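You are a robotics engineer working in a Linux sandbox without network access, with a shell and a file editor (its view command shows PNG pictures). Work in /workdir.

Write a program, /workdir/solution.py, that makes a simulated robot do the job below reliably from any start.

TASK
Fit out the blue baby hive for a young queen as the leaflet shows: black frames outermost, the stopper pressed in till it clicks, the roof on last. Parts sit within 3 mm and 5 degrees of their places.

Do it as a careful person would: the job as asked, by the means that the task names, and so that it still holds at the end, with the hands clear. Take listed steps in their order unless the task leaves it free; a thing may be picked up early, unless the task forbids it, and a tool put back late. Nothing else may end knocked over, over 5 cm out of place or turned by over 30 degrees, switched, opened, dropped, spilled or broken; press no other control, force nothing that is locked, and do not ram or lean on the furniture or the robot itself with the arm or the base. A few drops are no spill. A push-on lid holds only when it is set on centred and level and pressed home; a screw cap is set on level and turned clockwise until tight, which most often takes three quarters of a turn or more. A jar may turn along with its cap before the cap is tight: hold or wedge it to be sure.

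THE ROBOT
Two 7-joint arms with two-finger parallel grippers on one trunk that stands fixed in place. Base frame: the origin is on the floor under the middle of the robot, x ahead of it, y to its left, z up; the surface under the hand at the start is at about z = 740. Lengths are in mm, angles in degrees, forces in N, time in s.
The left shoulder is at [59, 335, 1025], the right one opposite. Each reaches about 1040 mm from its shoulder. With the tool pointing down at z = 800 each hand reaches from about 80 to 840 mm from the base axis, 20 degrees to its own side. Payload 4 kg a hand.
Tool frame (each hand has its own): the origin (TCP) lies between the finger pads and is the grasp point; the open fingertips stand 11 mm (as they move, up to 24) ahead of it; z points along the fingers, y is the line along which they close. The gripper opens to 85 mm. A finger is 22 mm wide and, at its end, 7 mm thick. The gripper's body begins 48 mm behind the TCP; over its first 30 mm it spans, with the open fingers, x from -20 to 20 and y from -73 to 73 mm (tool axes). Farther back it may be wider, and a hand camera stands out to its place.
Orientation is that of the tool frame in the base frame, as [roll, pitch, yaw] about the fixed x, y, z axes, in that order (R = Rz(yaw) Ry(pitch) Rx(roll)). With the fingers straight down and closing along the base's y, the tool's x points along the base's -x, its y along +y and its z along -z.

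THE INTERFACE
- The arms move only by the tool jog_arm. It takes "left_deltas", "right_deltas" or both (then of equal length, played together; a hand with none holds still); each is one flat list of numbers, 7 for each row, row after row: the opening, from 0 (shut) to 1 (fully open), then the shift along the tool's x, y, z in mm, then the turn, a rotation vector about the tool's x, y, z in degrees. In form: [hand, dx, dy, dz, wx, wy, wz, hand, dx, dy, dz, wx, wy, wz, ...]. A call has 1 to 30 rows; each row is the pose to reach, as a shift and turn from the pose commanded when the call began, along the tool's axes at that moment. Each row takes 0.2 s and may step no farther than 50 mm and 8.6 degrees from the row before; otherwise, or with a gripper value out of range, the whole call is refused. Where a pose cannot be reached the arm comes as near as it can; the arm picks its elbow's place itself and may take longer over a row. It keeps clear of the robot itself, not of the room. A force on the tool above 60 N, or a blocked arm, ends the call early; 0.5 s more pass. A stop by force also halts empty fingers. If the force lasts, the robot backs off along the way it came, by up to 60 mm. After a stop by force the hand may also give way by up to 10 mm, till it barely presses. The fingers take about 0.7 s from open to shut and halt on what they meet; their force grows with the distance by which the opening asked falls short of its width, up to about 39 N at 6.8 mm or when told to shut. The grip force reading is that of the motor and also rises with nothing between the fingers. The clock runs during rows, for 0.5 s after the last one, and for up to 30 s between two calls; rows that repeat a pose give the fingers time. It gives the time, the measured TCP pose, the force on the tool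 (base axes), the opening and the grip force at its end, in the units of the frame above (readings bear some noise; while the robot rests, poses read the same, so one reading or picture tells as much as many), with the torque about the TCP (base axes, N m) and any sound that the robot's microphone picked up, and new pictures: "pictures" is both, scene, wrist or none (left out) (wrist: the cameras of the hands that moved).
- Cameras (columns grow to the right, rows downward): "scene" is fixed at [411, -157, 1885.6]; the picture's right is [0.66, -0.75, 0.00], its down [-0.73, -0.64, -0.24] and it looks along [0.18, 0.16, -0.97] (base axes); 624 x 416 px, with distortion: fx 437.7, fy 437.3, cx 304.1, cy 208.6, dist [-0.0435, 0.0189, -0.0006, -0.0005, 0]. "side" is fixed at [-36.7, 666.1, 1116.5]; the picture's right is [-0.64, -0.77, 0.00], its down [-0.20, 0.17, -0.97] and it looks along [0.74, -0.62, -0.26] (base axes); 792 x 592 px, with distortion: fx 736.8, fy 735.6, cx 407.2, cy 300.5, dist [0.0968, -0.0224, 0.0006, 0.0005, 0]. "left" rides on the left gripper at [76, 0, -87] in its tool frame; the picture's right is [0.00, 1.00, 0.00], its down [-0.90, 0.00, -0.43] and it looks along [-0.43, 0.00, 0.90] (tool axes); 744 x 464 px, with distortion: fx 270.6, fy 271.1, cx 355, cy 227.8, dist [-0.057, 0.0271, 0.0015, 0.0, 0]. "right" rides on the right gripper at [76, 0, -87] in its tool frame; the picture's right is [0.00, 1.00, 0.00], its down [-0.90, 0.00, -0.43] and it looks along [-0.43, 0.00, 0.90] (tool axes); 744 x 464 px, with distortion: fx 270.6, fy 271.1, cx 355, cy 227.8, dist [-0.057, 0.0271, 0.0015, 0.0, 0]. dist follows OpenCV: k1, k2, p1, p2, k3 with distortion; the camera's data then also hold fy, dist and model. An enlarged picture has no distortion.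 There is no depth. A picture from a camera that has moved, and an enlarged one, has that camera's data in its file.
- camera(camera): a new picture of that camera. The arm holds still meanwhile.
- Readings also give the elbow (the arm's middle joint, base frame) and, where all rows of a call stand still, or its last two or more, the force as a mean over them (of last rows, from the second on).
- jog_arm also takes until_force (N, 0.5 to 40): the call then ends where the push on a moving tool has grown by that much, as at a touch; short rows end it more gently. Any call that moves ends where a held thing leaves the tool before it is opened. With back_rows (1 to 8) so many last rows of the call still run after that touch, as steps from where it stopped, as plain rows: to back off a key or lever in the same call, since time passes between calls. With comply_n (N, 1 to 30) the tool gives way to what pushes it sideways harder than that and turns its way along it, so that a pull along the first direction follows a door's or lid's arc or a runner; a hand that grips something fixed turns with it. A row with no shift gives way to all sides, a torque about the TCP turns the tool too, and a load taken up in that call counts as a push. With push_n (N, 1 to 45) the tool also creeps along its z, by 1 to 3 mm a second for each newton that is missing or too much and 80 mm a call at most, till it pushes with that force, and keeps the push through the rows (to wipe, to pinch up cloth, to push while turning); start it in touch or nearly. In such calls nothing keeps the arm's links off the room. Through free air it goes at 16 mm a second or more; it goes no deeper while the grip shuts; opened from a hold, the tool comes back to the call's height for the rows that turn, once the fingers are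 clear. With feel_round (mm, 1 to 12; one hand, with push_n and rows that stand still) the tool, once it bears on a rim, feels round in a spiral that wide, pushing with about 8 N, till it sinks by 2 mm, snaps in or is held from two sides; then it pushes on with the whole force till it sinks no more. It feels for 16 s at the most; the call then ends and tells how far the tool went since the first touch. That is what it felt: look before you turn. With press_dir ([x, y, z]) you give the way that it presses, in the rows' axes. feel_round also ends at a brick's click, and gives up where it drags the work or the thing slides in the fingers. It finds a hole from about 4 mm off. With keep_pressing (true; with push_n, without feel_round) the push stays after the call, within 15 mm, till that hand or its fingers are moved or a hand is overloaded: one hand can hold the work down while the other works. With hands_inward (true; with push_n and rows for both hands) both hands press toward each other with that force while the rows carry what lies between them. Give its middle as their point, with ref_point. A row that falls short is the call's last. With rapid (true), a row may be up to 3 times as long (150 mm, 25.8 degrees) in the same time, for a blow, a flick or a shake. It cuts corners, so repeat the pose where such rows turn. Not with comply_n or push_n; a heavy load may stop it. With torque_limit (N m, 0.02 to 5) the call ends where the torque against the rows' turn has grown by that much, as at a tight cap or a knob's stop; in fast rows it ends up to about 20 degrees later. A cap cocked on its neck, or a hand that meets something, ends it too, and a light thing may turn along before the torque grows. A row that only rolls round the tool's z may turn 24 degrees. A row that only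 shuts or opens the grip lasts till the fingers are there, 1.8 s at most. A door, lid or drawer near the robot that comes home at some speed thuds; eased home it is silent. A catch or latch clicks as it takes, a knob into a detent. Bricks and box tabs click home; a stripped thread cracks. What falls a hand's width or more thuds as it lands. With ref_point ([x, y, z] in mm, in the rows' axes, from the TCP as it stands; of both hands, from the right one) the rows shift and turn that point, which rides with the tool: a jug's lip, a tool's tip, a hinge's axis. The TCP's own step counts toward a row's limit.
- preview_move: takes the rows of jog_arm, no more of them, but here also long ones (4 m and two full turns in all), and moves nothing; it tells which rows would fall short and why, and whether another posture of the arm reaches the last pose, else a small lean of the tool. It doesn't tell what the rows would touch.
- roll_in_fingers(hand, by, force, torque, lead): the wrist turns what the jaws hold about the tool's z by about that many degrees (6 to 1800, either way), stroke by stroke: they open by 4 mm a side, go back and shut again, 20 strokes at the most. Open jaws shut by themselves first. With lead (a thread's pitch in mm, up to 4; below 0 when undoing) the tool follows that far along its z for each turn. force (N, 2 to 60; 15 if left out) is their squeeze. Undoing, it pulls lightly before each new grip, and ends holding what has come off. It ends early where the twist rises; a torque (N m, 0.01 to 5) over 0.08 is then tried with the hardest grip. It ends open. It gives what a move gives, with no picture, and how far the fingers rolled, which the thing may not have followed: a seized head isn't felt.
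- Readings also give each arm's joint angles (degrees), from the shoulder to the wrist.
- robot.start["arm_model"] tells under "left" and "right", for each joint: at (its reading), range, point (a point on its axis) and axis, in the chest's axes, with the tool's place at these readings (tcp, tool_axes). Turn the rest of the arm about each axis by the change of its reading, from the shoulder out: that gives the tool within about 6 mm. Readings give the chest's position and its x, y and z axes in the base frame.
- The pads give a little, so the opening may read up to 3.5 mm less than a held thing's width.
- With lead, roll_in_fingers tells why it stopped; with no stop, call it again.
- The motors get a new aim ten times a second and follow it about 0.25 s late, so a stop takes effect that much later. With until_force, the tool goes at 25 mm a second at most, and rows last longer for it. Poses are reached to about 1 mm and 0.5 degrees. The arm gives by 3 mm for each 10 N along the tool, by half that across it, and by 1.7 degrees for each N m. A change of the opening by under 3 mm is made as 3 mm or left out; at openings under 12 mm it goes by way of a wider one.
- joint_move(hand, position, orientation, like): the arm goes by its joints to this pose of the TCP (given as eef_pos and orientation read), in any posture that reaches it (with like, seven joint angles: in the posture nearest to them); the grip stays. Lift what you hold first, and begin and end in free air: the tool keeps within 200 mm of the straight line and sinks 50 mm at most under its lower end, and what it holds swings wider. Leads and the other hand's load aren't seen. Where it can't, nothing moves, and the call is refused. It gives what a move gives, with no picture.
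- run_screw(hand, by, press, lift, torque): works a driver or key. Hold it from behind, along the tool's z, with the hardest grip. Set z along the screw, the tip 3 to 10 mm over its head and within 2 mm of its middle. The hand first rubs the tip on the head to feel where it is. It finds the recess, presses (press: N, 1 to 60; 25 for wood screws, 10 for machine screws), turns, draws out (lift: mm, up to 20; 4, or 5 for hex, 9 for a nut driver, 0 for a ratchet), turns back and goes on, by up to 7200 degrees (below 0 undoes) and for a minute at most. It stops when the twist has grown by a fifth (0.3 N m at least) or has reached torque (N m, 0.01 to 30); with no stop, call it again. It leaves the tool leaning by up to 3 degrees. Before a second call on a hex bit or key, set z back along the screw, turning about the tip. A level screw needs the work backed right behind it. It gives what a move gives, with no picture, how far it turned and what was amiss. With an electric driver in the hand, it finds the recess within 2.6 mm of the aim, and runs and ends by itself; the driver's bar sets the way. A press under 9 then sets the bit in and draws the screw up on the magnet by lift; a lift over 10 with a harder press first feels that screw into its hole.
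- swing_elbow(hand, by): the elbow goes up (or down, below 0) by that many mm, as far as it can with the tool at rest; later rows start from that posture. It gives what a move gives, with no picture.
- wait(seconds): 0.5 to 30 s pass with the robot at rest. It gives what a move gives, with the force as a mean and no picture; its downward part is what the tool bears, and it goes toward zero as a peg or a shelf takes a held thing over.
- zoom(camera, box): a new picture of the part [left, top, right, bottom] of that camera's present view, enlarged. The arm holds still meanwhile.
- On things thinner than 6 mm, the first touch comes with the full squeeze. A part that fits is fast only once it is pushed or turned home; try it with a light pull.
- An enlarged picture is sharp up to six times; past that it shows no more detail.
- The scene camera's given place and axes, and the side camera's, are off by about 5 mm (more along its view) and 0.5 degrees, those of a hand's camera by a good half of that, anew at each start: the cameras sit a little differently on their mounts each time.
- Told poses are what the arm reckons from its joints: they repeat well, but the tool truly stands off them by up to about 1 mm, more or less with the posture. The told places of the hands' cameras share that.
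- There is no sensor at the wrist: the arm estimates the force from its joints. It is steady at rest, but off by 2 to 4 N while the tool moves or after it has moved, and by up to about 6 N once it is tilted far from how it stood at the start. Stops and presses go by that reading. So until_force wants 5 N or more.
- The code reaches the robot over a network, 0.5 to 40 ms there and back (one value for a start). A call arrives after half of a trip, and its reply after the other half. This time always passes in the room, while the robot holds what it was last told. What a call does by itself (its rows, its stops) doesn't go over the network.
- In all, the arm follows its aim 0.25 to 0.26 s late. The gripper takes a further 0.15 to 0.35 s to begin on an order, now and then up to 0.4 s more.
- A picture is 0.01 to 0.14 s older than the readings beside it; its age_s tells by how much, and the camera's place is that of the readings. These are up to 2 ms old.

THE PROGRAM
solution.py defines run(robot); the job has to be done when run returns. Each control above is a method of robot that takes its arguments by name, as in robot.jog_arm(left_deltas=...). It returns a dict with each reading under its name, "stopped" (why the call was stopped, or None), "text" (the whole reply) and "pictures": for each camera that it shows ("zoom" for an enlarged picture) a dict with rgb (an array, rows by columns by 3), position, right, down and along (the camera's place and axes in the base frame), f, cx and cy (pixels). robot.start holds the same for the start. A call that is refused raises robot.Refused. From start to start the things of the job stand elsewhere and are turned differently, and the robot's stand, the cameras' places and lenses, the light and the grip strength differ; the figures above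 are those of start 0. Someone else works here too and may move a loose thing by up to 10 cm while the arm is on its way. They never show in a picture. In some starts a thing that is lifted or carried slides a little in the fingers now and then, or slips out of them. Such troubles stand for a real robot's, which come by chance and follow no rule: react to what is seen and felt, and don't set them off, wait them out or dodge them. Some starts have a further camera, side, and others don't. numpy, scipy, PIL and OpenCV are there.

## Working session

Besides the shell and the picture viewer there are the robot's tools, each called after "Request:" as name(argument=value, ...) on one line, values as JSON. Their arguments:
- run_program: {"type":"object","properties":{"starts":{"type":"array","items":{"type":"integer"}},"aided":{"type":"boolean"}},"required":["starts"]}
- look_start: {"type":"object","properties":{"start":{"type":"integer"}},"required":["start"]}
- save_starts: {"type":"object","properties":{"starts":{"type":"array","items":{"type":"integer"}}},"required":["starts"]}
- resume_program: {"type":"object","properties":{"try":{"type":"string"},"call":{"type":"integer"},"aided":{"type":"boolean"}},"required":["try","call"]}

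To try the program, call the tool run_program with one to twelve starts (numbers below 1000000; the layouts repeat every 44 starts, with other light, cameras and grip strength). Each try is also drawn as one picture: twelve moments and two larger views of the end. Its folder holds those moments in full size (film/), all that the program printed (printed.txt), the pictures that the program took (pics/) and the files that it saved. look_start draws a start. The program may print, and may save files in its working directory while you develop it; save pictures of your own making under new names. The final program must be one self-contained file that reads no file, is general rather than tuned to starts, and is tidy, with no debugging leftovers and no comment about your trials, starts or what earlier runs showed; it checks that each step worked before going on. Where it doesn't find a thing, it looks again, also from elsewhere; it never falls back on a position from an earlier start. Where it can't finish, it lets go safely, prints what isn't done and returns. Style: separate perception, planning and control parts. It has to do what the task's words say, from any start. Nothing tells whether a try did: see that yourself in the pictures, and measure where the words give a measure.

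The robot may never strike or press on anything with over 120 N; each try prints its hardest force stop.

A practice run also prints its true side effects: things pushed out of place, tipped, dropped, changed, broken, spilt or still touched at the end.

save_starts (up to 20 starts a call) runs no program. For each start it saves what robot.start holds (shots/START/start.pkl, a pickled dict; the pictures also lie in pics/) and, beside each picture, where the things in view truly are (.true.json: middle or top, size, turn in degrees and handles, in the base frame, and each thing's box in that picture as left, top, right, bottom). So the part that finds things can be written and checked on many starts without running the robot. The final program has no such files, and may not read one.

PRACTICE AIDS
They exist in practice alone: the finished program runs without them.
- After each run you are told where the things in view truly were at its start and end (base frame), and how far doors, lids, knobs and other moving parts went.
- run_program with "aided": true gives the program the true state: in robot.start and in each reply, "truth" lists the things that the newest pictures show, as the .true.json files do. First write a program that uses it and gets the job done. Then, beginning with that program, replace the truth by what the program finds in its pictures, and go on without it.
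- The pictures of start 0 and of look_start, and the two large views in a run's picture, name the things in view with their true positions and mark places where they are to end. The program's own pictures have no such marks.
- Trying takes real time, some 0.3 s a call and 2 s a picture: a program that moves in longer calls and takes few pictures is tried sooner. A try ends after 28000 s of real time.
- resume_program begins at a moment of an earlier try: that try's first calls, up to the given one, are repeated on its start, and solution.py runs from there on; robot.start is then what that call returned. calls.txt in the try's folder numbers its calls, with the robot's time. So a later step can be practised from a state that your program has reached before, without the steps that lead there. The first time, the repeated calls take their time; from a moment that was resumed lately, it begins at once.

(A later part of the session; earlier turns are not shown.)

```bash
cd /workdir; cat dev/base.py dev/kin.py dev/t1.py dev/show.py dev/lm.py dev/reach.py dev/lay.py; cat solution.py
```

```text
import numpy as np, pickle
from scipy.spatial.transform import Rotation as Rot
def T_(R=None,p=(0,0,0)):
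    T=np.eye(4)
    if R is not None: T[:3,:3]=R
    T[:3,3]=p
    return T
def Rz(a): return Rot.from_euler('z',a,degrees=True).as_matrix()
def Ry(a): return Rot.from_euler('y',a,degrees=True).as_matrix()
def Rx(a): return Rot.from_euler('x',a,degrees=True).as_matrix()
DOWN=np.diag([-1.,1,-1])
CAMP=np.array([76.,0,-87]); CAMA=np.array([-0.431,0,0.9023])
class Bot:
    def __init__(s,robot):
        s.r=robot; s.last=dict(robot.start); s.grip={'left':1.,'right':1.}; s.log=[]; s.n=0
    def pose(s,h):
        return T_(Rot.from_euler('xyz',s.last[h+'_orientation'],degrees=True).as_matrix(),s.last[h+'_eef_pos'])
    def upd(s,r):
        s.n+=1
        s.last.update(r); return r
    def move(s,h,T,grip=None,step=40,**kw):
        if grip is not None: s.grip[h]=grip
        D=np.linalg.inv(s.pose(h))@T
        w=Rot.from_matrix(D[:3,:3]).as_rotvec(degrees=True); d=D[:3,3]
        n=int(max(1,np.ceil(np.linalg.norm(d)/step),np.ceil(np.linalg.norm(w)/8)))
        n=min(n,28)
        rows=[]
        for i in list(range(1,n+1))+[n]:
            rows+=[s.grip[h],*(d*i/n),*(w*i/n)]
        r=s.upd(s.r.jog_arm(**{h+'_deltas':[float(x) for x in rows]},**kw))
        E=np.linalg.inv(T)@s.pose(h)
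        print(s.n,h,'err',E[:3,3].round(2),Rot.from_matrix(E[:3,:3]).as_rotvec(degrees=True).round(2),r['stopped'],r[h+'_ft_force'],r[h+'_joint angles'])
        return r
    def look(s,h,target,dist,yaw,elev,roll=0):
        "camera looks at target; elev: angle of the view from straight down"
        R=Rz(yaw)@Ry(-(elev-25.53))@Rx(roll)@DOWN
        p=np.array(target)-R@CAMA*dist-R@CAMP
        print('tcp',p.round())
        return s.move(h,T_(R,p))
    def pic(s,h,box=None):
        r=s.r.camera(camera=h) if box is None else s.r.zoom(camera=h,box=box)
        s.n+=1
        p=r['pictures'][h if box is None else 'zoom']
        p=dict(p); p['n']=s.n; p['hand']=h
        if h in s.grip: p['tool']=s.pose(h)
        s.log.append(p); return p
    def save(s): pickle.dump(s.log,open('log.pkl','wb'))
def toolR(yaw,tilt,roll=0):
    "camera on top; fingers lean forward by tilt"
    return Rz(yaw)@Ry(-tilt)@Rx(roll)@np.diag([1.,-1,-1])
def look2(s,h,target,dist,yaw,elev,joint=False):
    R=toolR(yaw,elev+25.53)
    p=np.array(target)-R@CAMA*dist-R@CAMP
    print('tcp',p.round())
    return s.move(h,T_(R,p))
Bot.look2=look2
def flip(s,h):
    T=s.pose(h); sg=1 if h=='left' else -1
    rows=[]
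    for i in range(1,10): rows+=[1,0,0,0,0,0,-sg*20.*i]
    r=s.upd(s.r.jog_arm(**{h+'_deltas':rows})); print(r['text'])
Bot.flip=flip
def zb(k,cx=355,cy=228):
    w,h=372/k,232/k
    cx=min(max(cx,w),744-w); cy=min(max(cy,h),464-h)
    return [int(cx-w),int(cy-h),int(cx+w),int(cy+h)]
def zat(s,h,P,k):
    T=s.pose(h); q=np.linalg.inv(T)@np.r_[P,1]; q=q[:3]-CAMP
    z=q@CAMA; x=q[1]/z; y=q@np.array([-0.9023,0,-0.431])/z
    d=1-0.057*(x*x+y*y)+0.0271*(x*x+y*y)**2
    return s.pic(h,zb(k,355+270.6*x*d,228+271*y*d))
Bot.zat=zat
class Chain:
    def __init__(s,m,chest):
        s.at=np.array(m['at']); s.rng=np.array(m['range']); s.pt=np.array(m['point'])+chest; s.ax=np.array(m['axis']); s.ax/=np.linalg.norm(s.ax,axis=1)[:,None]
        u,_,v=np.linalg.svd(np.array(m['tool_axes']).T); s.T0=np.eye(4); s.T0[:3,:3]=u@v; s.T0[:3,3]=np.array(m['tcp'])+chest
    def fk(s,q):
        from scipy.spatial.transform import Rotation as Ro
        Rs=Ro.from_rotvec(s.ax*(q-s.at)[:,None],degrees=True).as_matrix(); T=np.eye(4); P=[];A=[]
        for R,p,a in zip(Rs,s.pt,s.ax):
            P.append(T[:3,:3]@p+T[:3,3]); A.append(T[:3,:3]@a); M=np.eye(4); M[:3,:3]=R; M[:3,3]=p-R@p; T=T@M
        return T@s.T0,np.array(P),np.array(A)
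    def ik(s,T,q0):
        from scipy.spatial.transform import Rotation as Ro
        q=np.array(q0,float); q0=q.copy()
        for i in range(80):
            F,P,A=s.fk(q); e=np.r_[(T[:3,3]-F[:3,3])/300,Ro.from_matrix(T[:3,:3]@F[:3,:3].T).as_rotvec()]
            J=np.r_[np.cross(A,F[:3,3]-P).T/300,A.T]; Ji=J.T@np.linalg.inv(J@J.T+1e-3*np.eye(6))
            dq=np.degrees(Ji@e)+(np.eye(7)-Ji@J)@(q0-q)*(.3 if i<60 else 0); dq*=min(1,15/max(abs(dq).max(),1e-9)); q=np.clip(q+dq,s.rng[:,0]+2,s.rng[:,1]-2)
        return q,np.linalg.norm(e)*300
import time,pickle,sys,json,glob
t=time.time()
exec(''.join(open(f).read() for f in sorted(glob.glob('/workdir/src/[a-d]_*.py'))))
exec(open('/workdir/dev/show.py').read())
print('load',time.time()-t)
L={p['n']:p for p in pickle.load(open('/workdir/runs/004_start0/log.pkl','rb'))}
fix={'left':from_twist(np.array([0.11,1.86,-3.74,0.04,0.25,-0.04])),'right':from_twist(np.array([1.91,-1.62,-1.68,-0.12,0.09,-0.23]))}
def V(n):
    p=dict(L[n])
    if 'dist' in p:
        K=np.array([[p['f'],0,p['cx']],[0,p['fy'],p['cy']],[0,0,1]]); K2=K.copy(); K2[1,1]=p['f']; p['rgb']=cv2.undistort(p['rgb'],K,p['dist'],None,K2)
    return View(p,fix[p['hand']],[Thing('g',gripper_shape(85),p['tool'])])
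S=(4,4,1,.3,.3,4)
ims=[]
for n,items in((61,[('board',COMB_BOARD,740),('feeder',FEEDER,748),('fond',FONDANT,748),('yel',ENTRANCE_SLIDE,748),('red',VENT_SLIDE,748),('excl',EXCLUDER,748),('cf',COMB_FRAME,758),('bf',BLACK_FRAME,758)]),(46,[('roof',ROOF,748),('cover',COVER,748),('stop',STOPPER,748),('hive',HIVE,740)])):
    v=V(n); th=[]
    for name,sh,z in items:
        t=time.time(); c=candidates(v,sh,shift(0,0,z),((480,950),(-650,560)),(-180,0),4); t1=time.time()-t; r=[]
        for p in c:
            T=Thing(name,sh,p); e=fit([v],T,th[:1],S); r.append((e.score,T,e))
        r.sort(key=lambda x:-x[0]); th.append(r[0][1])
        print(name,'%.1f %.1f'%(t1,time.time()-t),[(T.pose[:3,3].round().tolist(),round(yaw_of(T.pose)),'%.2f %.2f %d'%(e.edges,e.colour,e.length)) for _,T,e in r[:3]])
    ims.append(overlay(v,th,th))
ims.append(overlay(V(39 ),th,th)); 
sheet(ims[:2],2)
from PIL import Image
np.set_printoptions(suppress=True,linewidth=200)
def overlay(v,things,others,gamma=.7,label=''):
    im=(255*(v.image/255)**gamma).astype(np.uint8)
    for t in things:
        o=Outline(v,t,others,5000)
        for u in np.round(v.project(t.points(o.points))).astype(int): im[u[1],u[0]]=(255,0,255); im[u[1],u[0]+1]=(255,0,255)
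    if label: cv2.putText(im,label,(3,14),0,.5,(255,0,255))
    return im
def sheet(ims,cols=2,name='/workdir/m.png',sc=1):
    if sc!=1: ims=[cv2.resize(i,None,fx=sc,fy=sc,interpolation=cv2.INTER_AREA) for i in ims]
    rows=[ims[i:i+cols] for i in range(0,len(ims),cols)]
    W=Image.new('RGB',(max(sum(i.shape[1]+2 for i in r) for r in rows),sum(max(i.shape[0] for i in r)+2 for r in rows))); y=0
    for r in rows:
        x=0
        for i in r: W.paste(Image.fromarray(i),(x,y)); x+=i.shape[1]+2
        y+=max(i.shape[0] for i in r)+2
    W.save(name)
import sys,pickle,os
from PIL import Image, ImageDraw
L={p['n']:p for p in pickle.load(open(sys.argv[1]+'/log.pkl','rb'))}
cols=int(sys.argv[2]); ns=[int(x) for x in sys.argv[3:]]
sc=float(os.environ.get('SC',1)); w,h=int(744*sc),int(464*sc)
W=Image.new('RGB',(w*cols,h*((len(ns)+cols-1)//cols)))
for i,n in enumerate(ns):
    im=Image.fromarray(L[n]['rgb']); im.thumbnail((w,h),Image.LANCZOS)
    ImageDraw.Draw(im).text((3,3),str(n),fill=(255,0,255))
    W.paste(im,(w*(i%cols),h*(i//cols)))
W.save('/workdir/m.png')
from core import *
import json,glob
np.set_printoptions(suppress=True,linewidth=200)
def layout(s):
    th={}
    for f in glob.glob(f'/workdir/shots/{s}/pics/*.true.json'):
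        for t in json.load(open(f))['things']: th[t['name']]=t
    h=th['baby hive']; r=th['hive roof']; e=th['feeder']
    return upright(*h['centre'][:2],740,h['yaw'])@shift(0,11,0),upright(*r['centre'][:2],748,r['yaw']),upright(*e['centre'][:2],740,e['yaw'])@shift(112,80,0)
SL=np.array([59,335,1025.]);SR=np.array([59,-335,1025.])
def wd(T,p,th,ph,S):
    th,ph=np.radians([th,ph]); d=np.array([np.sin(th),-np.cos(th)*np.sin(ph),np.cos(th)*np.cos(ph)])
    return np.linalg.norm(apply(T,np.array(p)+309.5*d)-S)
if __name__=='__main__':
  for s in range(20):
    H,R,Bd=layout(s); out=[]
    for ph in(0,5,10,15):
        c=[(max(wd(R,(0,0,52),th,0,SR),wd(H,(0,0,170),th,ph,SR)),th) for th in range(-60,61,5)]
        out.append((int(min(c)[0]),min(c)[1]))
    L=min((int(wd(H,(0,0,170),th,0,SL)),th) for th in range(-60,61,5))
    print(s,H[:2,3].round(),round(yaw_of(H)),'roof R',out,'L',L,'| feeder L',[int(wd(H,(100,0,215),0,ph,SL)) for ph in(30,35,40,45,50)],'excl',[int(wd(H,(74,0,210),0,ph,SL)) for ph in(35,40,45)],'cover R',[int(wd(H,(0,0,140),0,ph,SR)) for ph in(20,30,40)])
from core import *
import json,glob
np.set_printoptions(suppress=True,linewidth=200)
for s in range(20):
    th={}
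    for f in glob.glob(f'../shots/{s}/pics/*.true.json'):
        for t in json.load(open(f))['things']: th[(t['name'],tuple(t['centre']))]=t
    th=list(th.values()); g=lambda n:[t for t in th if t['name']==n]
    e=g('feeder')[0]; b=(g('comb board') or [None])[0]
    T=inv(upright(*e['centre'],e['yaw']))
    f=lambda n,T:sorted(tuple(int(round(x)) for x in apply(T,t['centre'])[:2])+(int(t['yaw']-(-yaw_of(T))),) for t in g(n))
    r=g('hive roof')[0]; T2=inv(upright(*r['centre'],r['yaw']))
    st=pickle.load(open(f'../shots/{s}/start.pkl','rb'))
    print(s,e['centre'],e['yaw'],*[f(n,T) for n in('queen excluder','fondant block','entrance slide','vent slide','foundation frame')],f('inner cover',T2),f('feed hole stopper',T2),st['left_eef_pos'],st['left_orientation'][2],st['right_eef_pos'],st['chest position'][2],len(st['pictures']),st['pictures']['left']['f'],st['pictures']['left']['rgb'].shape[:2])
import numpy as np, pickle
from scipy.spatial.transform import Rotation as Rot
def T_(R=None,p=(0,0,0)):
    T=np.eye(4)
    if R is not None: T[:3,:3]=R
    T[:3,3]=p
    return T
def Rz(a): return Rot.from_euler('z',a,degrees=True).as_matrix()
def Ry(a): return Rot.from_euler('y',a,degrees=True).as_matrix()
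def Rx(a): return Rot.from_euler('x',a,degrees=True).as_matrix()
DOWN=np.diag([-1.,1,-1])
CAMP=np.array([76.,0,-87]); CAMA=np.array([-0.431,0,0.9023])
class Bot:
    def __init__(s,robot):
        s.r=robot; s.last=dict(robot.start); s.grip={'left':1.,'right':1.}; s.log=[]; s.n=0
    def pose(s,h):
        return T_(Rot.from_euler('xyz',s.last[h+'_orientation'],degrees=True).as_matrix(),s.last[h+'_eef_pos'])
    def upd(s,r):
        s.n+=1
        s.last.update(r); return r
    def move(s,h,T,grip=None,step=40,**kw):
        if grip is not None: s.grip[h]=grip
        D=np.linalg.inv(s.pose(h))@T
        w=Rot.from_matrix(D[:3,:3]).as_rotvec(degrees=True); d=D[:3,3]
        n=int(max(1,np.ceil(np.linalg.norm(d)/step),np.ceil(np.linalg.norm(w)/8)))
        n=min(n,28)
        rows=[]
        for i in list(range(1,n+1))+[n]:
            rows+=[s.grip[h],*(d*i/n),*(w*i/n)]
        r=s.upd(s.r.jog_arm(**{h+'_deltas':[float(x) for x in rows]},**kw))
        E=np.linalg.inv(T)@s.pose(h)
        print(s.n,h,'err',E[:3,3].round(2),Rot.from_matrix(E[:3,:3]).as_rotvec(degrees=True).round(2),r['stopped'],r[h+'_ft_force'],r[h+'_joint angles'])
        return r
    def look(s,h,target,dist,yaw,elev,roll=0):
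        "camera looks at target; elev: angle of the view from straight down"
        R=Rz(yaw)@Ry(-(elev-25.53))@Rx(roll)@DOWN
        p=np.array(target)-R@CAMA*dist-R@CAMP
        print('tcp',p.round())
        return s.move(h,T_(R,p))
    def pic(s,h,box=None):
        r=s.r.camera(camera=h) if box is None else s.r.zoom(camera=h,box=box)
        s.n+=1
        p=r['pictures'][h if box is None else 'zoom']
        p=dict(p); p['n']=s.n; p['hand']=h
        if h in s.grip: p['tool']=s.pose(h)
        s.log.append(p); return p
    def save(s): pickle.dump(s.log,open('log.pkl','wb'))
def toolR(yaw,tilt,roll=0):
    "camera on top; fingers lean forward by tilt"
    return Rz(yaw)@Ry(-tilt)@Rx(roll)@np.diag([1.,-1,-1])
def look2(s,h,target,dist,yaw,elev,joint=False):
    R=toolR(yaw,elev+25.53)
    p=np.array(target)-R@CAMA*dist-R@CAMP
    print('tcp',p.round())
    return s.move(h,T_(R,p))
Bot.look2=look2
def flip(s,h):
    T=s.pose(h); sg=1 if h=='left' else -1
    rows=[]
    for i in range(1,10): rows+=[1,0,0,0,0,0,-sg*20.*i]
    r=s.upd(s.r.jog_arm(**{h+'_deltas':rows})); print(r['text'])
Bot.flip=flip
def zb(k,cx=355,cy=228):
    w,h=372/k,232/k
    cx=min(max(cx,w),744-w); cy=min(max(cy,h),464-h)
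    return [int(cx-w),int(cy-h),int(cx+w),int(cy+h)]
def zat(s,h,P,k):
    T=s.pose(h); q=np.linalg.inv(T)@np.r_[P,1]; q=q[:3]-CAMP
    z=q@CAMA; x=q[1]/z; y=q@np.array([-0.9023,0,-0.431])/z
    d=1-0.057*(x*x+y*y)+0.0271*(x*x+y*y)**2
    return s.pic(h,zb(k,355+270.6*x*d,228+271*y*d))
Bot.zat=zat
class Chain:
    def __init__(s,m,chest):
        s.at=np.array(m['at']); s.rng=np.array(m['range']); s.pt=np.array(m['point'])+chest; s.ax=np.array(m['axis']); s.ax/=np.linalg.norm(s.ax,axis=1)[:,None]
        u,_,v=np.linalg.svd(np.array(m['tool_axes']).T); s.T0=np.eye(4); s.T0[:3,:3]=u@v; s.T0[:3,3]=np.array(m['tcp'])+chest
    def fk(s,q):
        from scipy.spatial.transform import Rotation as Ro
        Rs=Ro.from_rotvec(s.ax*(q-s.at)[:,None],degrees=True).as_matrix(); T=np.eye(4); P=[];A=[]
        for R,p,a in zip(Rs,s.pt,s.ax):
            P.append(T[:3,:3]@p+T[:3,3]); A.append(T[:3,:3]@a); M=np.eye(4); M[:3,:3]=R; M[:3,3]=p-R@p; T=T@M
        return T@s.T0,np.array(P),np.array(A)
    def ik(s,T,q0):
        from scipy.spatial.transform import Rotation as Ro
        q=np.array(q0,float); q0=q.copy()
        for i in range(80):
            F,P,A=s.fk(q); e=np.r_[(T[:3,3]-F[:3,3])/300,Ro.from_matrix(T[:3,:3]@F[:3,:3].T).as_rotvec()]
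            J=np.r_[np.cross(A,F[:3,3]-P).T/300,A.T]; Ji=J.T@np.linalg.inv(J@J.T+1e-3*np.eye(6))
            dq=np.degrees(Ji@e)+(np.eye(7)-Ji@J)@(q0-q)*(.3 if i<60 else 0); dq*=min(1,15/max(abs(dq).max(),1e-9)); q=np.clip(q+dq,s.rng[:,0]+2,s.rng[:,1]-2)
        return q,np.linalg.norm(e)*300
np.set_printoptions(suppress=True,linewidth=200)
def run(robot):
    b=Bot(robot); st=robot.start; h='left'
    C={h:Chain(st['arm_model'][h],np.array(st['chest position'])) for h in('left','right')}
    T=T_(toolR(0,40),[600,30,900]); q,e=C[h].ik(T,(-45,40,-70,110,85,45,-75))
    b.upd(robot.joint_move(hand=h,position=[float(x) for x in T[:3,3]+[0,0,100]],orientation=[float(x) for x in Rot.from_matrix(T[:3,:3]).as_euler('xyz',degrees=True)],like=[float(x) for x in q]))
    cmd=[T_(None,[0,0,100])@T]
    def go(G,n=1,hold=1,g=0.,tag='',**kw):
        D=np.linalg.inv(cmd[0])@G; w=Rot.from_matrix(D[:3,:3]).as_rotvec(degrees=True); d=D[:3,3]; rows=[]
        for i in list(range(1,n+1))+[n]*hold: rows+=[g,*(d*i/n),*(w*i/n)]
        r=b.upd(robot.jog_arm(left_deltas=[float(x) for x in rows],**kw)); cmd[0]=G
        P=b.pose(h); print(tag,r['t'],(P[:3,3]-G[:3,3]).round(1),Rot.from_matrix(P[:3,:3]@G[:3,:3].T).as_rotvec(degrees=True).round(2),r['left_ft_force'],r['stopped'])
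        return r
    go(T,3)
    for i in range(6): go(T,tag='same')
    for i in range(8): go(T_(None,[0,0,-2*i])@T,tag='2mm')
    for i in range(4): go(T_(None,[0,0,-14+2*i])@T,hold=5,tag='hold')
    for i in range(4): go(T_(None,[0,.3*i,-8])@T,tag='.3')
    G=T_(None,[0,0,-120])@T; go(G,4)
    for k in range(2):
        r=go(T_(None,[0,0,-25])@G,10,until_force=5,tag='touch'); print(r['text'][:200].replace('\n','|'),[k for k in r if 'left' not in k and 'right' not in k],b.pose(h)[:3,3])
        cmd[0]=b.pose(h); go(cmd[0],tag='stay'); go(G,2,tag='up')
    r=go(T_(None,[0,0,-25])@G,1,until_force=5,tag='fast');print(b.pose(h)[:3,3]); cmd[0]=b.pose(h); go(G,2,tag='up')
    r=robot.preview_move(left_deltas=[0,0,0,600,0,0,0]); print(r)
    r=robot.preview_move(left_deltas=[0,0,0,-10,0,0,0]); print(r)
```

View /workdir/start0/pics/000_scene.png

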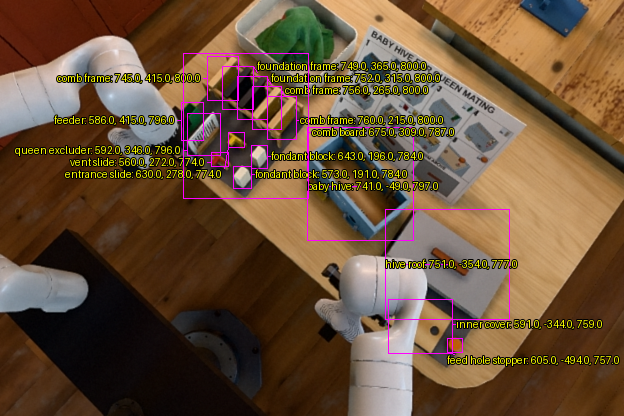

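View /workdir/start0/pics/000_side.png

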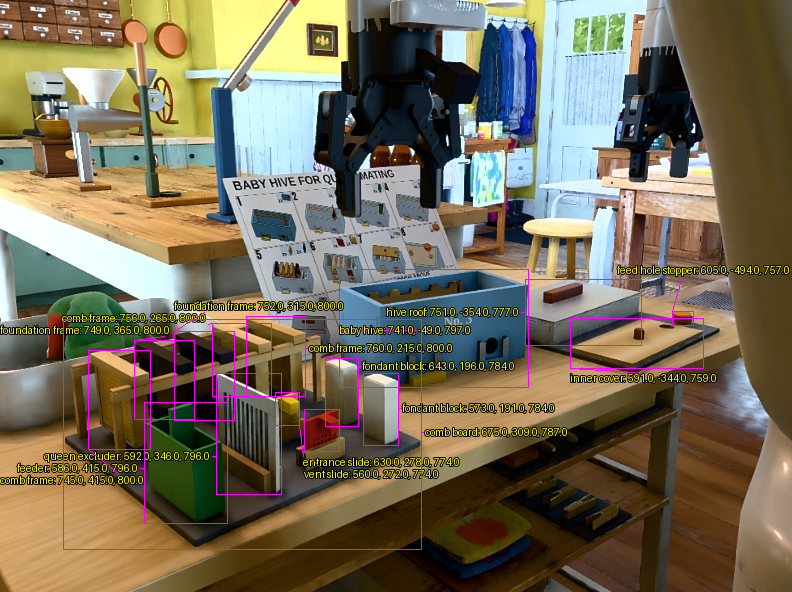

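View /workdir/m.png

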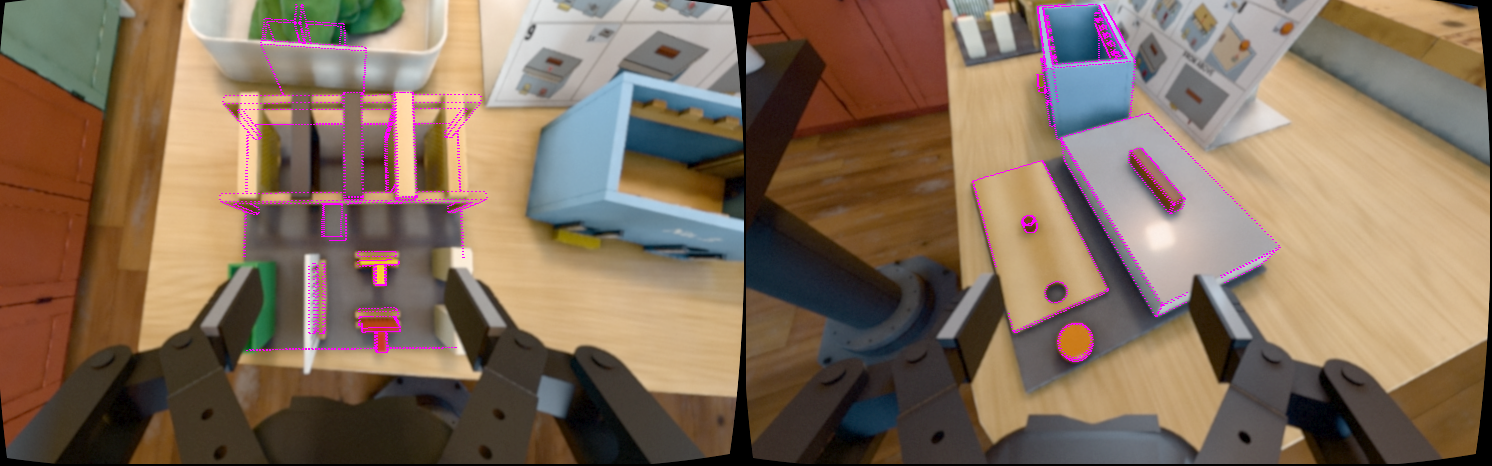

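```bash
cd /workdir; cd dev; python3 reach.py; python3 lay.py; cat ../shots/0/pics/000_scene.true.json | head -c 3000; ls ../runs/007_start0 ../runs/007_start0/*; cat ../runs/007_start0/printed.txt | tail -30
```

```text
0 [752. -51.] -99 roof R [(721, 25), (711, 15), (704, 10), (700, 5)] L (745, -60) | feeder L [725, 702, 681, 661, 642] excl [688, 666, 645] cover R [676, 633, 595]
1 [690.  -6.] -96 roof R [(713, 10), (712, 5), (712, 0), (712, 0)] L (664, -60) | feeder L [661, 639, 618, 599, 580] excl [623, 601, 582] cover R [642, 601, 564]
2 [692. -49.] -99 roof R [(715, 10), (715, 10), (715, 10), (715, 10)] L (686, -60) | feeder L [681, 660, 639, 619, 601] excl [644, 622, 602] cover R [626, 584, 547]
3 [740. -24.] -102 roof R [(727, 15), (723, 10), (722, 5), (721, 0)] L (743, -60) | feeder L [691, 668, 646, 624, 605] excl [655, 632, 611] cover R [682, 642, 607]
4 [721. -10.] -86 roof R [(721, 25), (711, 15), (704, 5), (701, -5)] L (649, -60) | feeder L [715, 696, 678, 661, 645] excl [676, 658, 640] cover R [656, 609, 565]
5 [747. -42.] -81 roof R [(733, 45), (717, 35), (704, 15), (697, 0)] L (656, -60) | feeder L [769, 752, 736, 721, 707] excl [731, 714, 699] cover R [661, 611, 564]
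6 [778.  -4.] -90 roof R [(729, 55), (718, 45), (710, 35), (703, 20)] L (723, -60) | feeder L [741, 720, 700, 681, 664] excl [704, 683, 664] cover R [711, 665, 623]
7 [731. -15.] -66 roof R [(768, 10), (742, 5), (716, 5), (709, 0)] L (574, -60) | feeder L [787, 774, 762, 752, 742] excl [750, 738, 727] cover R [655, 602, 553]
8 [729.  -7.] -82 roof R [(716, 45), (703, 35), (694, 20), (692, 10)] L (638, -60) | feeder L [731, 713, 696, 680, 665] excl [693, 675, 659] cover R [662, 612, 567]
9 [745. -28.] -107 roof R [(701, 25), (697, 20), (695, 15), (693, 10)] L (771, -55) | feeder L [684, 660, 636, 614, 594] excl [649, 625, 603] cover R [690, 654, 622]
10 [726. -37.] -101 roof R [(707, 20), (704, 10), (701, 5), (701, 0)] L (727, -60) | feeder L [692, 669, 647, 627, 607] excl [655, 633, 612] cover R [662, 622, 586]
11 [768. -35.] -91 roof R [(737, 30), (726, 25), (715, 15), (709, 5)] L (722, -60) | feeder L [750, 729, 710, 691, 674] excl [712, 692, 673] cover R [689, 643, 600]
12 [697. -29.] -78 roof R [(704, 30), (691, 20), (682, 0), (682, -5)] L (592, -60) | feeder L [734, 719, 704, 690, 677] excl [696, 681, 667] cover R [622, 571, 524]
13 [680. -17.] -61 roof R [(723, -10), (699, -10), (699, -10), (699, -10)] L (506, -60) | feeder L [767, 757, 748, 740, 732] excl [731, 722, 714] cover R [609, 556, 507]
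14 [763.   5.] -80 roof R [(755, 60), (739, 50), (720, 40), (702, 25)] L (661, -60) | feeder L [755, 737, 719, 703, 689] excl [716, 699, 682] cover R [695, 645, 599]
15 [762. -27.] -75 roof R [(772, 45), (751, 35), (727, 25), (703, 20)] L (642, -60) | feeder L [789, 773, 758, 745, 732] excl [751, 736, 722] cover R [678, 626, 578]
16 [775. -22.] -89 roof R [(738, 40), (726, 35), (712, 25), (702, 15)] L (717, -60) | feeder L [753, 732, 713, 695, 678] excl [715, 695, 676] cover R [700, 653, 609]
17 [746. -27.] -102 roof R [(722, 20), (717, 15), (714, 10), (711, 5)] L (750, -60) | feeder L [697, 674, 652, 631, 611] excl [661, 638, 617] cover R [685, 645, 610]
18 [727.  -8.] -90 roof R [(710, 30), (702, 20), (698, 10), (696, 5)] L (673, -60) | feeder L [706, 685, 666, 648, 631] excl [668, 648, 629] cover R [666, 620, 579]
19 [729. -33.] -73 roof R [(746, 40), (724, 30), (700, 15), (691, -10)] L (602, -60) | feeder L [775, 760, 747, 734, 723] excl [737, 723, 710] cover R [646, 594, 545]
0 [586.0, 415.0, 796.0] -86.0 [(69, 1, 0)] [(222, 42, 0), (223, -29, 0)] [(140, 34, 0)] [(141, -36, 0)] [(61, 159, 0), (111, 159, 0)] [(-24, -159, 0)] [(127, -158, 0)] [485.2, 245.5, 1031.9] -180.0 [501.1, -210.4, 1030.9] 1025.1 4 270.6 (464, 744)
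1 [582.0, 407.0, 796.0] -89.0 [(69, 1, 0)] [(222, 41, 0), (223, -29, 0)] [(141, 35, 0)] [(140, -35, 0)] [(62, 158, 0), (112, 159, 0)] [(-26, -159, 0)] [(125, -160, 0)] [484.8, 246.8, 1027.0] -179.9 [447.1, -104.8, 1052.0] 1024.7 4 270.6 (464, 744)
2 [594.0, 396.0, 796.0] -89.0 [(68, -1, 0)] [(221, -32, 0), (222, 38, 0)] [(140, 32, 0)] [(139, -38, 0)] [(63, 157, 0), (113, 157, 0)] [(-26, -158, 0)] [(125, -159, 0)] [383.9, 674.3, 1043.1] 180.0 [499.9, -213.0, 1029.1] 1024.9 4 270.6 (464, 744)
3 [600.0, 396.0, 796.0] -89.0 [(69, 0, 0)] [(223, -29, 0), (223, 41, 0)] [(141, 34, 0)] [(140, -36, 0)] [(62, 158, 0), (112, 158, 0)] [(-24, -158, 0)] [(126, -157, 0)] [469.3, 275.2, 1072.2] 180.0 [421.0, -184.8, 1125.4] 1025.0 4 270.6 (464, 744)
4 [597.0, 393.0, 796.0] -88.0 [(68, 0, 0)] [(221, -32, 0), (221, 38, 0)] [(140, 32, 0)] [(140, -38, 0)] [(63, 158, 0), (113, 157, 0)] [(-26, -158, 0)] [(126, -158, 0)] [378.8, 679.9, 1040.5] 179.9 [439.4, -135.0, 1073.1] 1025.0 4 270.6 (464, 744)
5 [589.0, 397.0, 796.0] -85.0 [(68, 0, 0)] [(222, -30, 0), (222, 40, 0)] [(140, 33, 0)] [(140, -36, 0)] [(62, 158, 0), (112, 158, 0)] [(-27, -158, 0)] [(125, -159, 0)] [467.7, 277.5, 1020.9] 180.0 [492.9, -228.8, 1029.0] 1024.7 4 270.6 (464, 744)
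6 [601.0, 407.0, 796.0] -87.0 [(68, -1, 0)] [(222, -32, 0), (222, 38, 0)] [(140, 32, 0)] [(139, -37, 0)] [(62, 157, 0), (112, 157, 0)] [(-25, -158, 0)] [(126, -158, 0)] [477.5, 259.0, 1043.5] 180.0 [434.7, -149.7, 1082.5] 1024.9 4 270.6 (464, 744)
7 [591.0, 419.0, 796.0] -91.0 [(68, 0, 0)] [(221, 41, 0), (223, -29, 0)] [(139, 33, 0)] [(140, -37, 0)] [(61, 158, 0), (111, 158, 0)] [(-24, -157, 0)] [(127, -157, 0)] [392.7, 239.9, 1124.8] -180.0 [521.5, -152.3, 1037.9] 1024.8 4 270.6 (464, 744)
8 [611.0, 409.0, 796.0] -94.0 [(68, 1, 0)] [(222, -28, 0), (222, 42, 0)] [(140, 35, 0)] [(140, -35, 0)] [(61, 159, 0), (111, 159, 0)] [(-24, -158, 0)] [(127, -158, 0)] [389.6, 244.0, 1114.5] -180.0 [435.0, -148.0, 1046.4] 1024.8 4 270.6 (464, 744)
9 [612.0, 398.0, 796.0] -92.0 [(68, -1, 0)] [(221, -31, 0), (222, 39, 0)] [(140, 32, 0)] [(139, -38, 0)] [(63, 157, 0), (113, 157, 0)] [(-25, -158, 0)] [(126, -159, 0)] [398.8, 228.7, 1099.9] 179.9 [419.6, -187.8, 1093.5] 1025.0 4 270.6 (464, 744)
10 [591.0, 411.0, 796.0] -90.0 [(68, 0, 0)] [(222, -29, 0), (222, 41, 0)] [(140, 33, 0)] [(140, -37, 0)] [(61, 158, 0), (111, 158, 0)] [(-25, -158, 0)] [(126, -158, 0)] [375.9, 681.7, 1040.4] 179.9 [519.4, -158.9, 1027.1] 1024.9 4 270.6 (464, 744)
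11 [592.0, 401.0, 796.0] -87.0 [(68, -1, 0)] [(222, -31, 0), (222, 38, 0)] [(140, 33, 0)] [(139, -37, 0)] [(62, 158, 0), (112, 157, 0)] [(-26, -158, 0)] [(125, -159, 0)] [295.6, 586.5, 1117.4] 180.0 [442.0, -127.6, 1088.6] 1024.7 4 270.6 (464, 744)
12 [586.0, 404.0, 796.0] -88.0 [(69, 0, 0)] [(222, -31, 0), (223, 39, 0)] [(140, 33, 0)] [(140, -37, 0)] [(63, 158, 0), (113, 158, 0)] [(-26, -158, 0)] [(125, -159, 0)] [499.1, 214.3, 1024.5] -179.9 [496.5, -221.2, 1056.9] 1025.0 4 270.6 (464, 744)
13 [599.0, 404.0, 796.0] -90.0 [(68, 0, 0)] [(222, -31, 0), (222, 39, 0)] [(140, 33, 0)] [(140, -37, 0)] [(62, 158, 0), (112, 158, 0)] [(-24, -158, 0)] [(127, -157, 0)] [292.1, 590.7, 1077.1] 179.9 [448.2, -100.5, 1097.4] 1024.6 4 270.6 (464, 744)
14 [586.0, 419.0, 796.0] -89.0 [(69, 0, 0)] [(223, -30, 0), (223, 40, 0)] [(141, 34, 0)] [(140, -36, 0)] [(62, 158, 0), (112, 158, 0)] [(-26, -158, 0)] [(126, -159, 0)] [285.3, 596.1, 1092.3] -180.0 [530.5, -117.2, 1024.7] 1024.6 4 270.6 (464, 744)
15 [588.0, 401.0, 796.0] -91.0 [(68, 0, 0)] [(221, 39, 0), (222, -31, 0)] [(139, 32, 0)] [(140, -38, 0)] [(62, 158, 0), (112, 158, 0)] [(-24, -159, 0)] [(127, -157, 0)] [482.5, 250.6, 1075.8] -180.0 [498.1, -217.4, 1046.0] 1024.8 4 270.6 (464, 744)
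16 [585.0, 403.0, 796.0] -89.0 [(69, 0, 0)] [(222, -31, 0), (223, 39, 0)] [(141, 33, 0)] [(140, -37, 0)] [(63, 158, 0), (113, 157, 0)] [(-26, -157, 0)] [(125, -158, 0)] [483.9, 248.4, 1051.6] 180.0 [500.7, -211.6, 1045.9] 1024.9 4 270.6 (464, 744)
17 [605.0, 397.0, 796.0] -90.0 [(69, 0, 0)] [(222, -30, 0), (222, 40, 0)] [(140, 33, 0)] [(140, -37, 0)] [(63, 158, 0), (113, 158, 0)] [(-24, -158, 0)] [(126, -158, 0)] [379.5, 679.5, 1018.8] 180.0 [438.5, -138.7, 1122.3] 1024.7 4 270.6 (464, 744)
18 [592.0, 413.0, 796.0] -86.0 [(69, 0, 0)] [(222, 41, 0), (223, -29, 0)] [(141, 34, 0)] [(141, -36, 0)] [(62, 158, 0), (111, 159, 0)] [(-25, -158, 0)] [(126, -158, 0)] [459.6, 289.5, 1118.3] -180.0 [436.3, -147.3, 1109.0] 1024.8 4 270.6 (464, 744)
19 [618.0, 406.0, 796.0] -94.0 [(68, 0, 0)] [(222, -32, 0), (222, 38, 0)] [(140, 32, 0)] [(140, -38, 0)] [(63, 158, 0), (113, 157, 0)] [(-25, -159, 0)] [(126, -157, 0)] [494.8, 298.2, 1057.8] -180.0 [446.0, -112.7, 1119.3] 1024.8 4 270.6 (464, 744)
{"time_s": 0.0, "things": [{"name": "baby hive", "centre": [741.0, -49.0, 797.0], "size": [252.0, 148.0, 115.0], "yaw": -99.0, "tilt": 0, "foot_top_z": [740.0, 855.0], "box": [307, 127, 413, 240]}, {"name": "queen excluder", "centre": [592.0, 346.0, 796.0], "size": [4.0, 104.0, 96.0], "yaw": -86.0, "tilt": 2, "foot_top_z": [748.0, 844.0], "box": [187, 113, 220, 155]}, {"name": "feeder", "centre": [586.0, 415.0, 796.0], "size": [30.0, 88.0, 96.0], "yaw": -86.0, "tilt": 0, "foot_top_z": [748.0, 844.0], "box": [181, 102, 203, 140]}, {"name": "fondant block", "centre": [643.0, 196.0, 784.0], "size": [21.0, 35.0, 72.0], "yaw": -86.0, "tilt": 0, "foot_top_z": [748.0, 820.0], "box": [251, 145, 267, 168]}, {"name": "entrance slide", "centre": [630.0, 278.0, 774.0], "size": [40.0, 26.0, 54.0], "yaw": -86.0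, "tilt": 3, "foot_top_z": [747.0, 802.0], "box": [228, 132, 244, 147]}, {"name": "fondant block", "centre": [573.0, 191.0, 784.0], "size": [21.0, 35.0, 72.0], "yaw": -86.0, "tilt": 0, "foot_top_z": [748.0, 820.0], "box": [233, 166, 251, 188]}, {"name": "vent slide", "centre": [560.0, 272.0, 774.0], "size": [40.0, 26.0, 54.0], "yaw": -86.0, "tilt": 3, "foot_top_z": [747.0, 802.0], "box": [211, 152, 228, 166]}, {"name": "foundation frame", "centre": [749.0, 365.0, 800.0], "size": [18.0, 104.0, 85.0], "yaw": -86.0, "tilt": 0, "foot_top_z": [758.0, 843.0], "box": [222, 66, 253, 109]}, {"name": "comb frame", "centre": [745.0, 415.0, 800.0], "size": [18.0, 104.0, 85.0], "yaw": -86.0, "tilt": 0, "foot_top_z": [758.0, 843.0], "box": [207, 56, 238, 100]}, {"name": "comb frame", "centre": [756.0, 265.0, 800.0], "size": [18.0, 104.0, 85.0], "yaw": -86.0, "tilt": 0, "foot_top_z": [758.0, 843.0], "box": [252, 86, 281, 129]}, {"name": "comb frame", "centre": [760.0, 215.0, 800.0], "size": [18.0, 104.0, 85.0], "yaw": -86.0, "tilt": 0, "foot_top_z": [758.0, 843.0], "box": [267, 96, 296, 139]}, {"name": "foundation frame", "centre": [752.0, 315.0, 800.0], "size": [18.0, 104.0, 85.0], "yaw": -86.0, "tilt": 0, "foot_top_z": [758.0, 843.0], "box": [237, 76, 267, 119]}, {"name": "inner cover", "centre": [591.0, -344.0, 759.0], "size": [230.0, 104.0, 22.0], "yaw": -85.0, "tilt": 0, "foot_top_z": [748.0, 770.0], "box": [388, 299, 452, 353]}, {"name": "hive roof", "centre": [751.0, -354.0, 777.0], "size": [272.0, 146.0, 58.0], "yaw": -85.0, "tilt": 0, "foot_top_z": [748.0, 806.0], "box": [385, 209, 509, 319]}, {"name": "feed hole stopper", "centre": [605.0, -494.0, 757.0], "size": [32.0, 31.0, 18.0], "yaw": -85.0, "tilt": 0, "foot_top_z": [748.0, 766.0], "box": [447, 338, 462, 352]}, {"name":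 "comb board", "centre": [675.0, 309.0, 787.0], "size": [280.0, 290.0, 94.0], "yaw": -86.0, "tilt": 0, "foot_top_z": [740.0, 834.0], "box": [183, 53, 308, 198]}]}../runs/007_start0/calls.txt
../runs/007_start0/film.png
../runs/007_start0/printed.txt
../runs/007_start0/solution.py

../runs/007_start0:
calls.txt
film
film.png
pics
printed.txt
solution.py

../runs/007_start0/film:
00_0s.png
01_13s.png
02_13s.png
03_19s.png
04_25s.png
05_31s.png
06_31s.png
07_36s.png
08_42s.png
09_47s.png
10_47s.png
11_51s.png

../runs/007_start0/pics:
000_left.json
000_left.png
000_right.json
000_right.png
000_scene.json
000_scene.png
000_side.json
000_side.png
2mm 21.1 [-0.4 -0.1  0.1] [ 0.08 -0.2  -0.14] [-0.3, -0.6, -1.4] None
2mm 22.0 [ 0.  -0.2 -0.2] [ 0.08 -0.1  -0.14] [0.0, -0.4, -0.7] None
2mm 22.9 [ 0.  -0.1  0. ] [ 0.08 -0.1  -0.14] [0.3, -0.3, -0.5] None
2mm 23.8 [-0.1 -0.2 -0.3] [ 0.15 -0.1  -0.07] [0.0, -0.6, -0.4] None
2mm 24.8 [ 0.1 -0.1 -0.3] [ 0.08 -0.1  -0.14] [0.0, -0.1, -0.9] None
2mm 25.7 [0.1 0.1 0.5] [ 0.08 -0.1  -0.14] [-0.4, -0.2, -1.4] None
2mm 26.6 [ 0.1 -0.1 -0.2] [ 0.08 -0.1  -0.14] [-0.7, -0.4, -0.7] None
2mm 27.5 [ 0.1  0.  -0.5] [ 0.08 -0.1  -0.14] [-1.3, -0.7, -1.2] None
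hold 29.2 [ 0.3  0.  -0.3] [ 0.08 -0.2  -0.04] [-1.2, -0.9, -1.0] None
hold 30.9 [ 0.1  0.  -0.2] [ 0.08 -0.2  -0.14] [-1.2, -0.8, -1.9] None
hold 32.6 [-0.2 -0.2 -0.2] [ 0.08 -0.1  -0.14] [-1.1, -0.7, -1.6] None
hold 34.3 [-0.2  0.3 -0.2] [ 0.08 -0.1  -0.14] [0.2, -0.3, -1.3] None
.3 35.2 [-0.2  0.3 -0.1] [ 0.08 -0.2  -0.14] [0.2, -0.3, -1.3] None
.3 36.2 [-0.2  0.  -0.1] [ 0.08 -0.2  -0.14] [0.3, -0.3, -1.4] None
.3 37.1 [-0.2 -0.3 -0.1] [ 0.08 -0.2  -0.14] [0.2, -0.3, -1.3] None
.3 38.0 [-0.2  0.5  0. ] [ 0.08 -0.2  -0.14] [-0.1, -1.0, -1.2] None
 39.5 [-0.2 -0.3  0.5] [ 0.15 -0.2  -0.07] [-1.0, -0.3, -2.8] None
touch 41.8 [ 0.1 -0.3  9.7] [ 0.15 -0.1  -0.07] [-2.2, 0.3, -2.6] stopped in row 9 (left hand): the force on the tool changed by as much as was asked; the commanded pose now lies on the row's line, as far along as the tool got
t: 41.8|left_eef_pos: [600.1, 29.7, 764.7]|left_orientation: [-179.8, -40.1, -0.2]|left_ft_force: [-2.2, 0.3, -2.6]|left_torque: [-0.01, -0.46, 0.17]|left_gripper_width: 0.0|left_gripper_force: 31.5|l ['stopped', 'text', 't', 'chest position', 'chest axes', 'pictures'] [600.1  29.7 764.7]
stay 42.7 [0.1 0.1 0. ] [-0.  -0.   0.1] [-2.0, 0.0, -2.7] None
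up 43.8 [-0.2  0.3 -0.3] [-0.23  0.2  -0.09] [-2.2, 0.5, -2.7] None
touch 46.1 [-0.1  0.   9.6] [-0.23  0.2  -0.09] [-1.8, 0.6, -1.3] stopped in row 9 (left hand): the force on the tool changed by as much as was asked; the commanded pose now lies on the row's line, as far along as the tool got
t: 46.1|left_eef_pos: [599.9, 30.0, 764.6]|left_orientation: [179.7, -39.8, 0.1]|left_ft_force: [-1.8, 0.6, -1.3]|left_torque: [0.2, -0.26, 0.05]|left_gripper_width: 0.0|left_gripper_force: 31.3|left_ ['stopped', 'text', 't', 'chest position', 'chest axes', 'pictures'] [599.9  30.  764.6]
stay 47.0 [0.2 0.  0. ] [0. 0. 0.] [-1.7, 0.6, -1.4] None
up 48.1 [-0.3  0.   0. ] [ 0.15 -0.2  -0.07] [-0.3, 1.6, -3.8] None
fast 49.7 [-0.6  0.4  9.6] [ 0.15 -0.1  -0.07] [-0.5, 1.1, -1.4] stopped in row 1 (left hand): the force on the tool changed by as much as was asked; the commanded pose now lies on the row's line, as far along as the tool got
[599.4  30.4 764.6]
up 50.8 [ 0.  -0.2 -0.1] [ 0.15 -0.1  -0.07] [-0.9, 0.1, -3.3] None
{'stopped': None, 'text': 'left hand would fall short: row 1 (row 1: joint 4 at its end (1 is at the shoulder); short by 205.0 mm and 0.0 degrees; no clear posture reaches the last pose from here)', 'left hand would fall short': 'row 1 (row 1: joint 4 at its end (1 is at the shoulder); short by 205.0 mm and 0.0 degrees; no clear posture reaches the last pose from here)', 'pictures': {}}
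{'stopped': None, 'text': 'every row is in reach', 'every row is in reach': '', 'pictures': {}}
```

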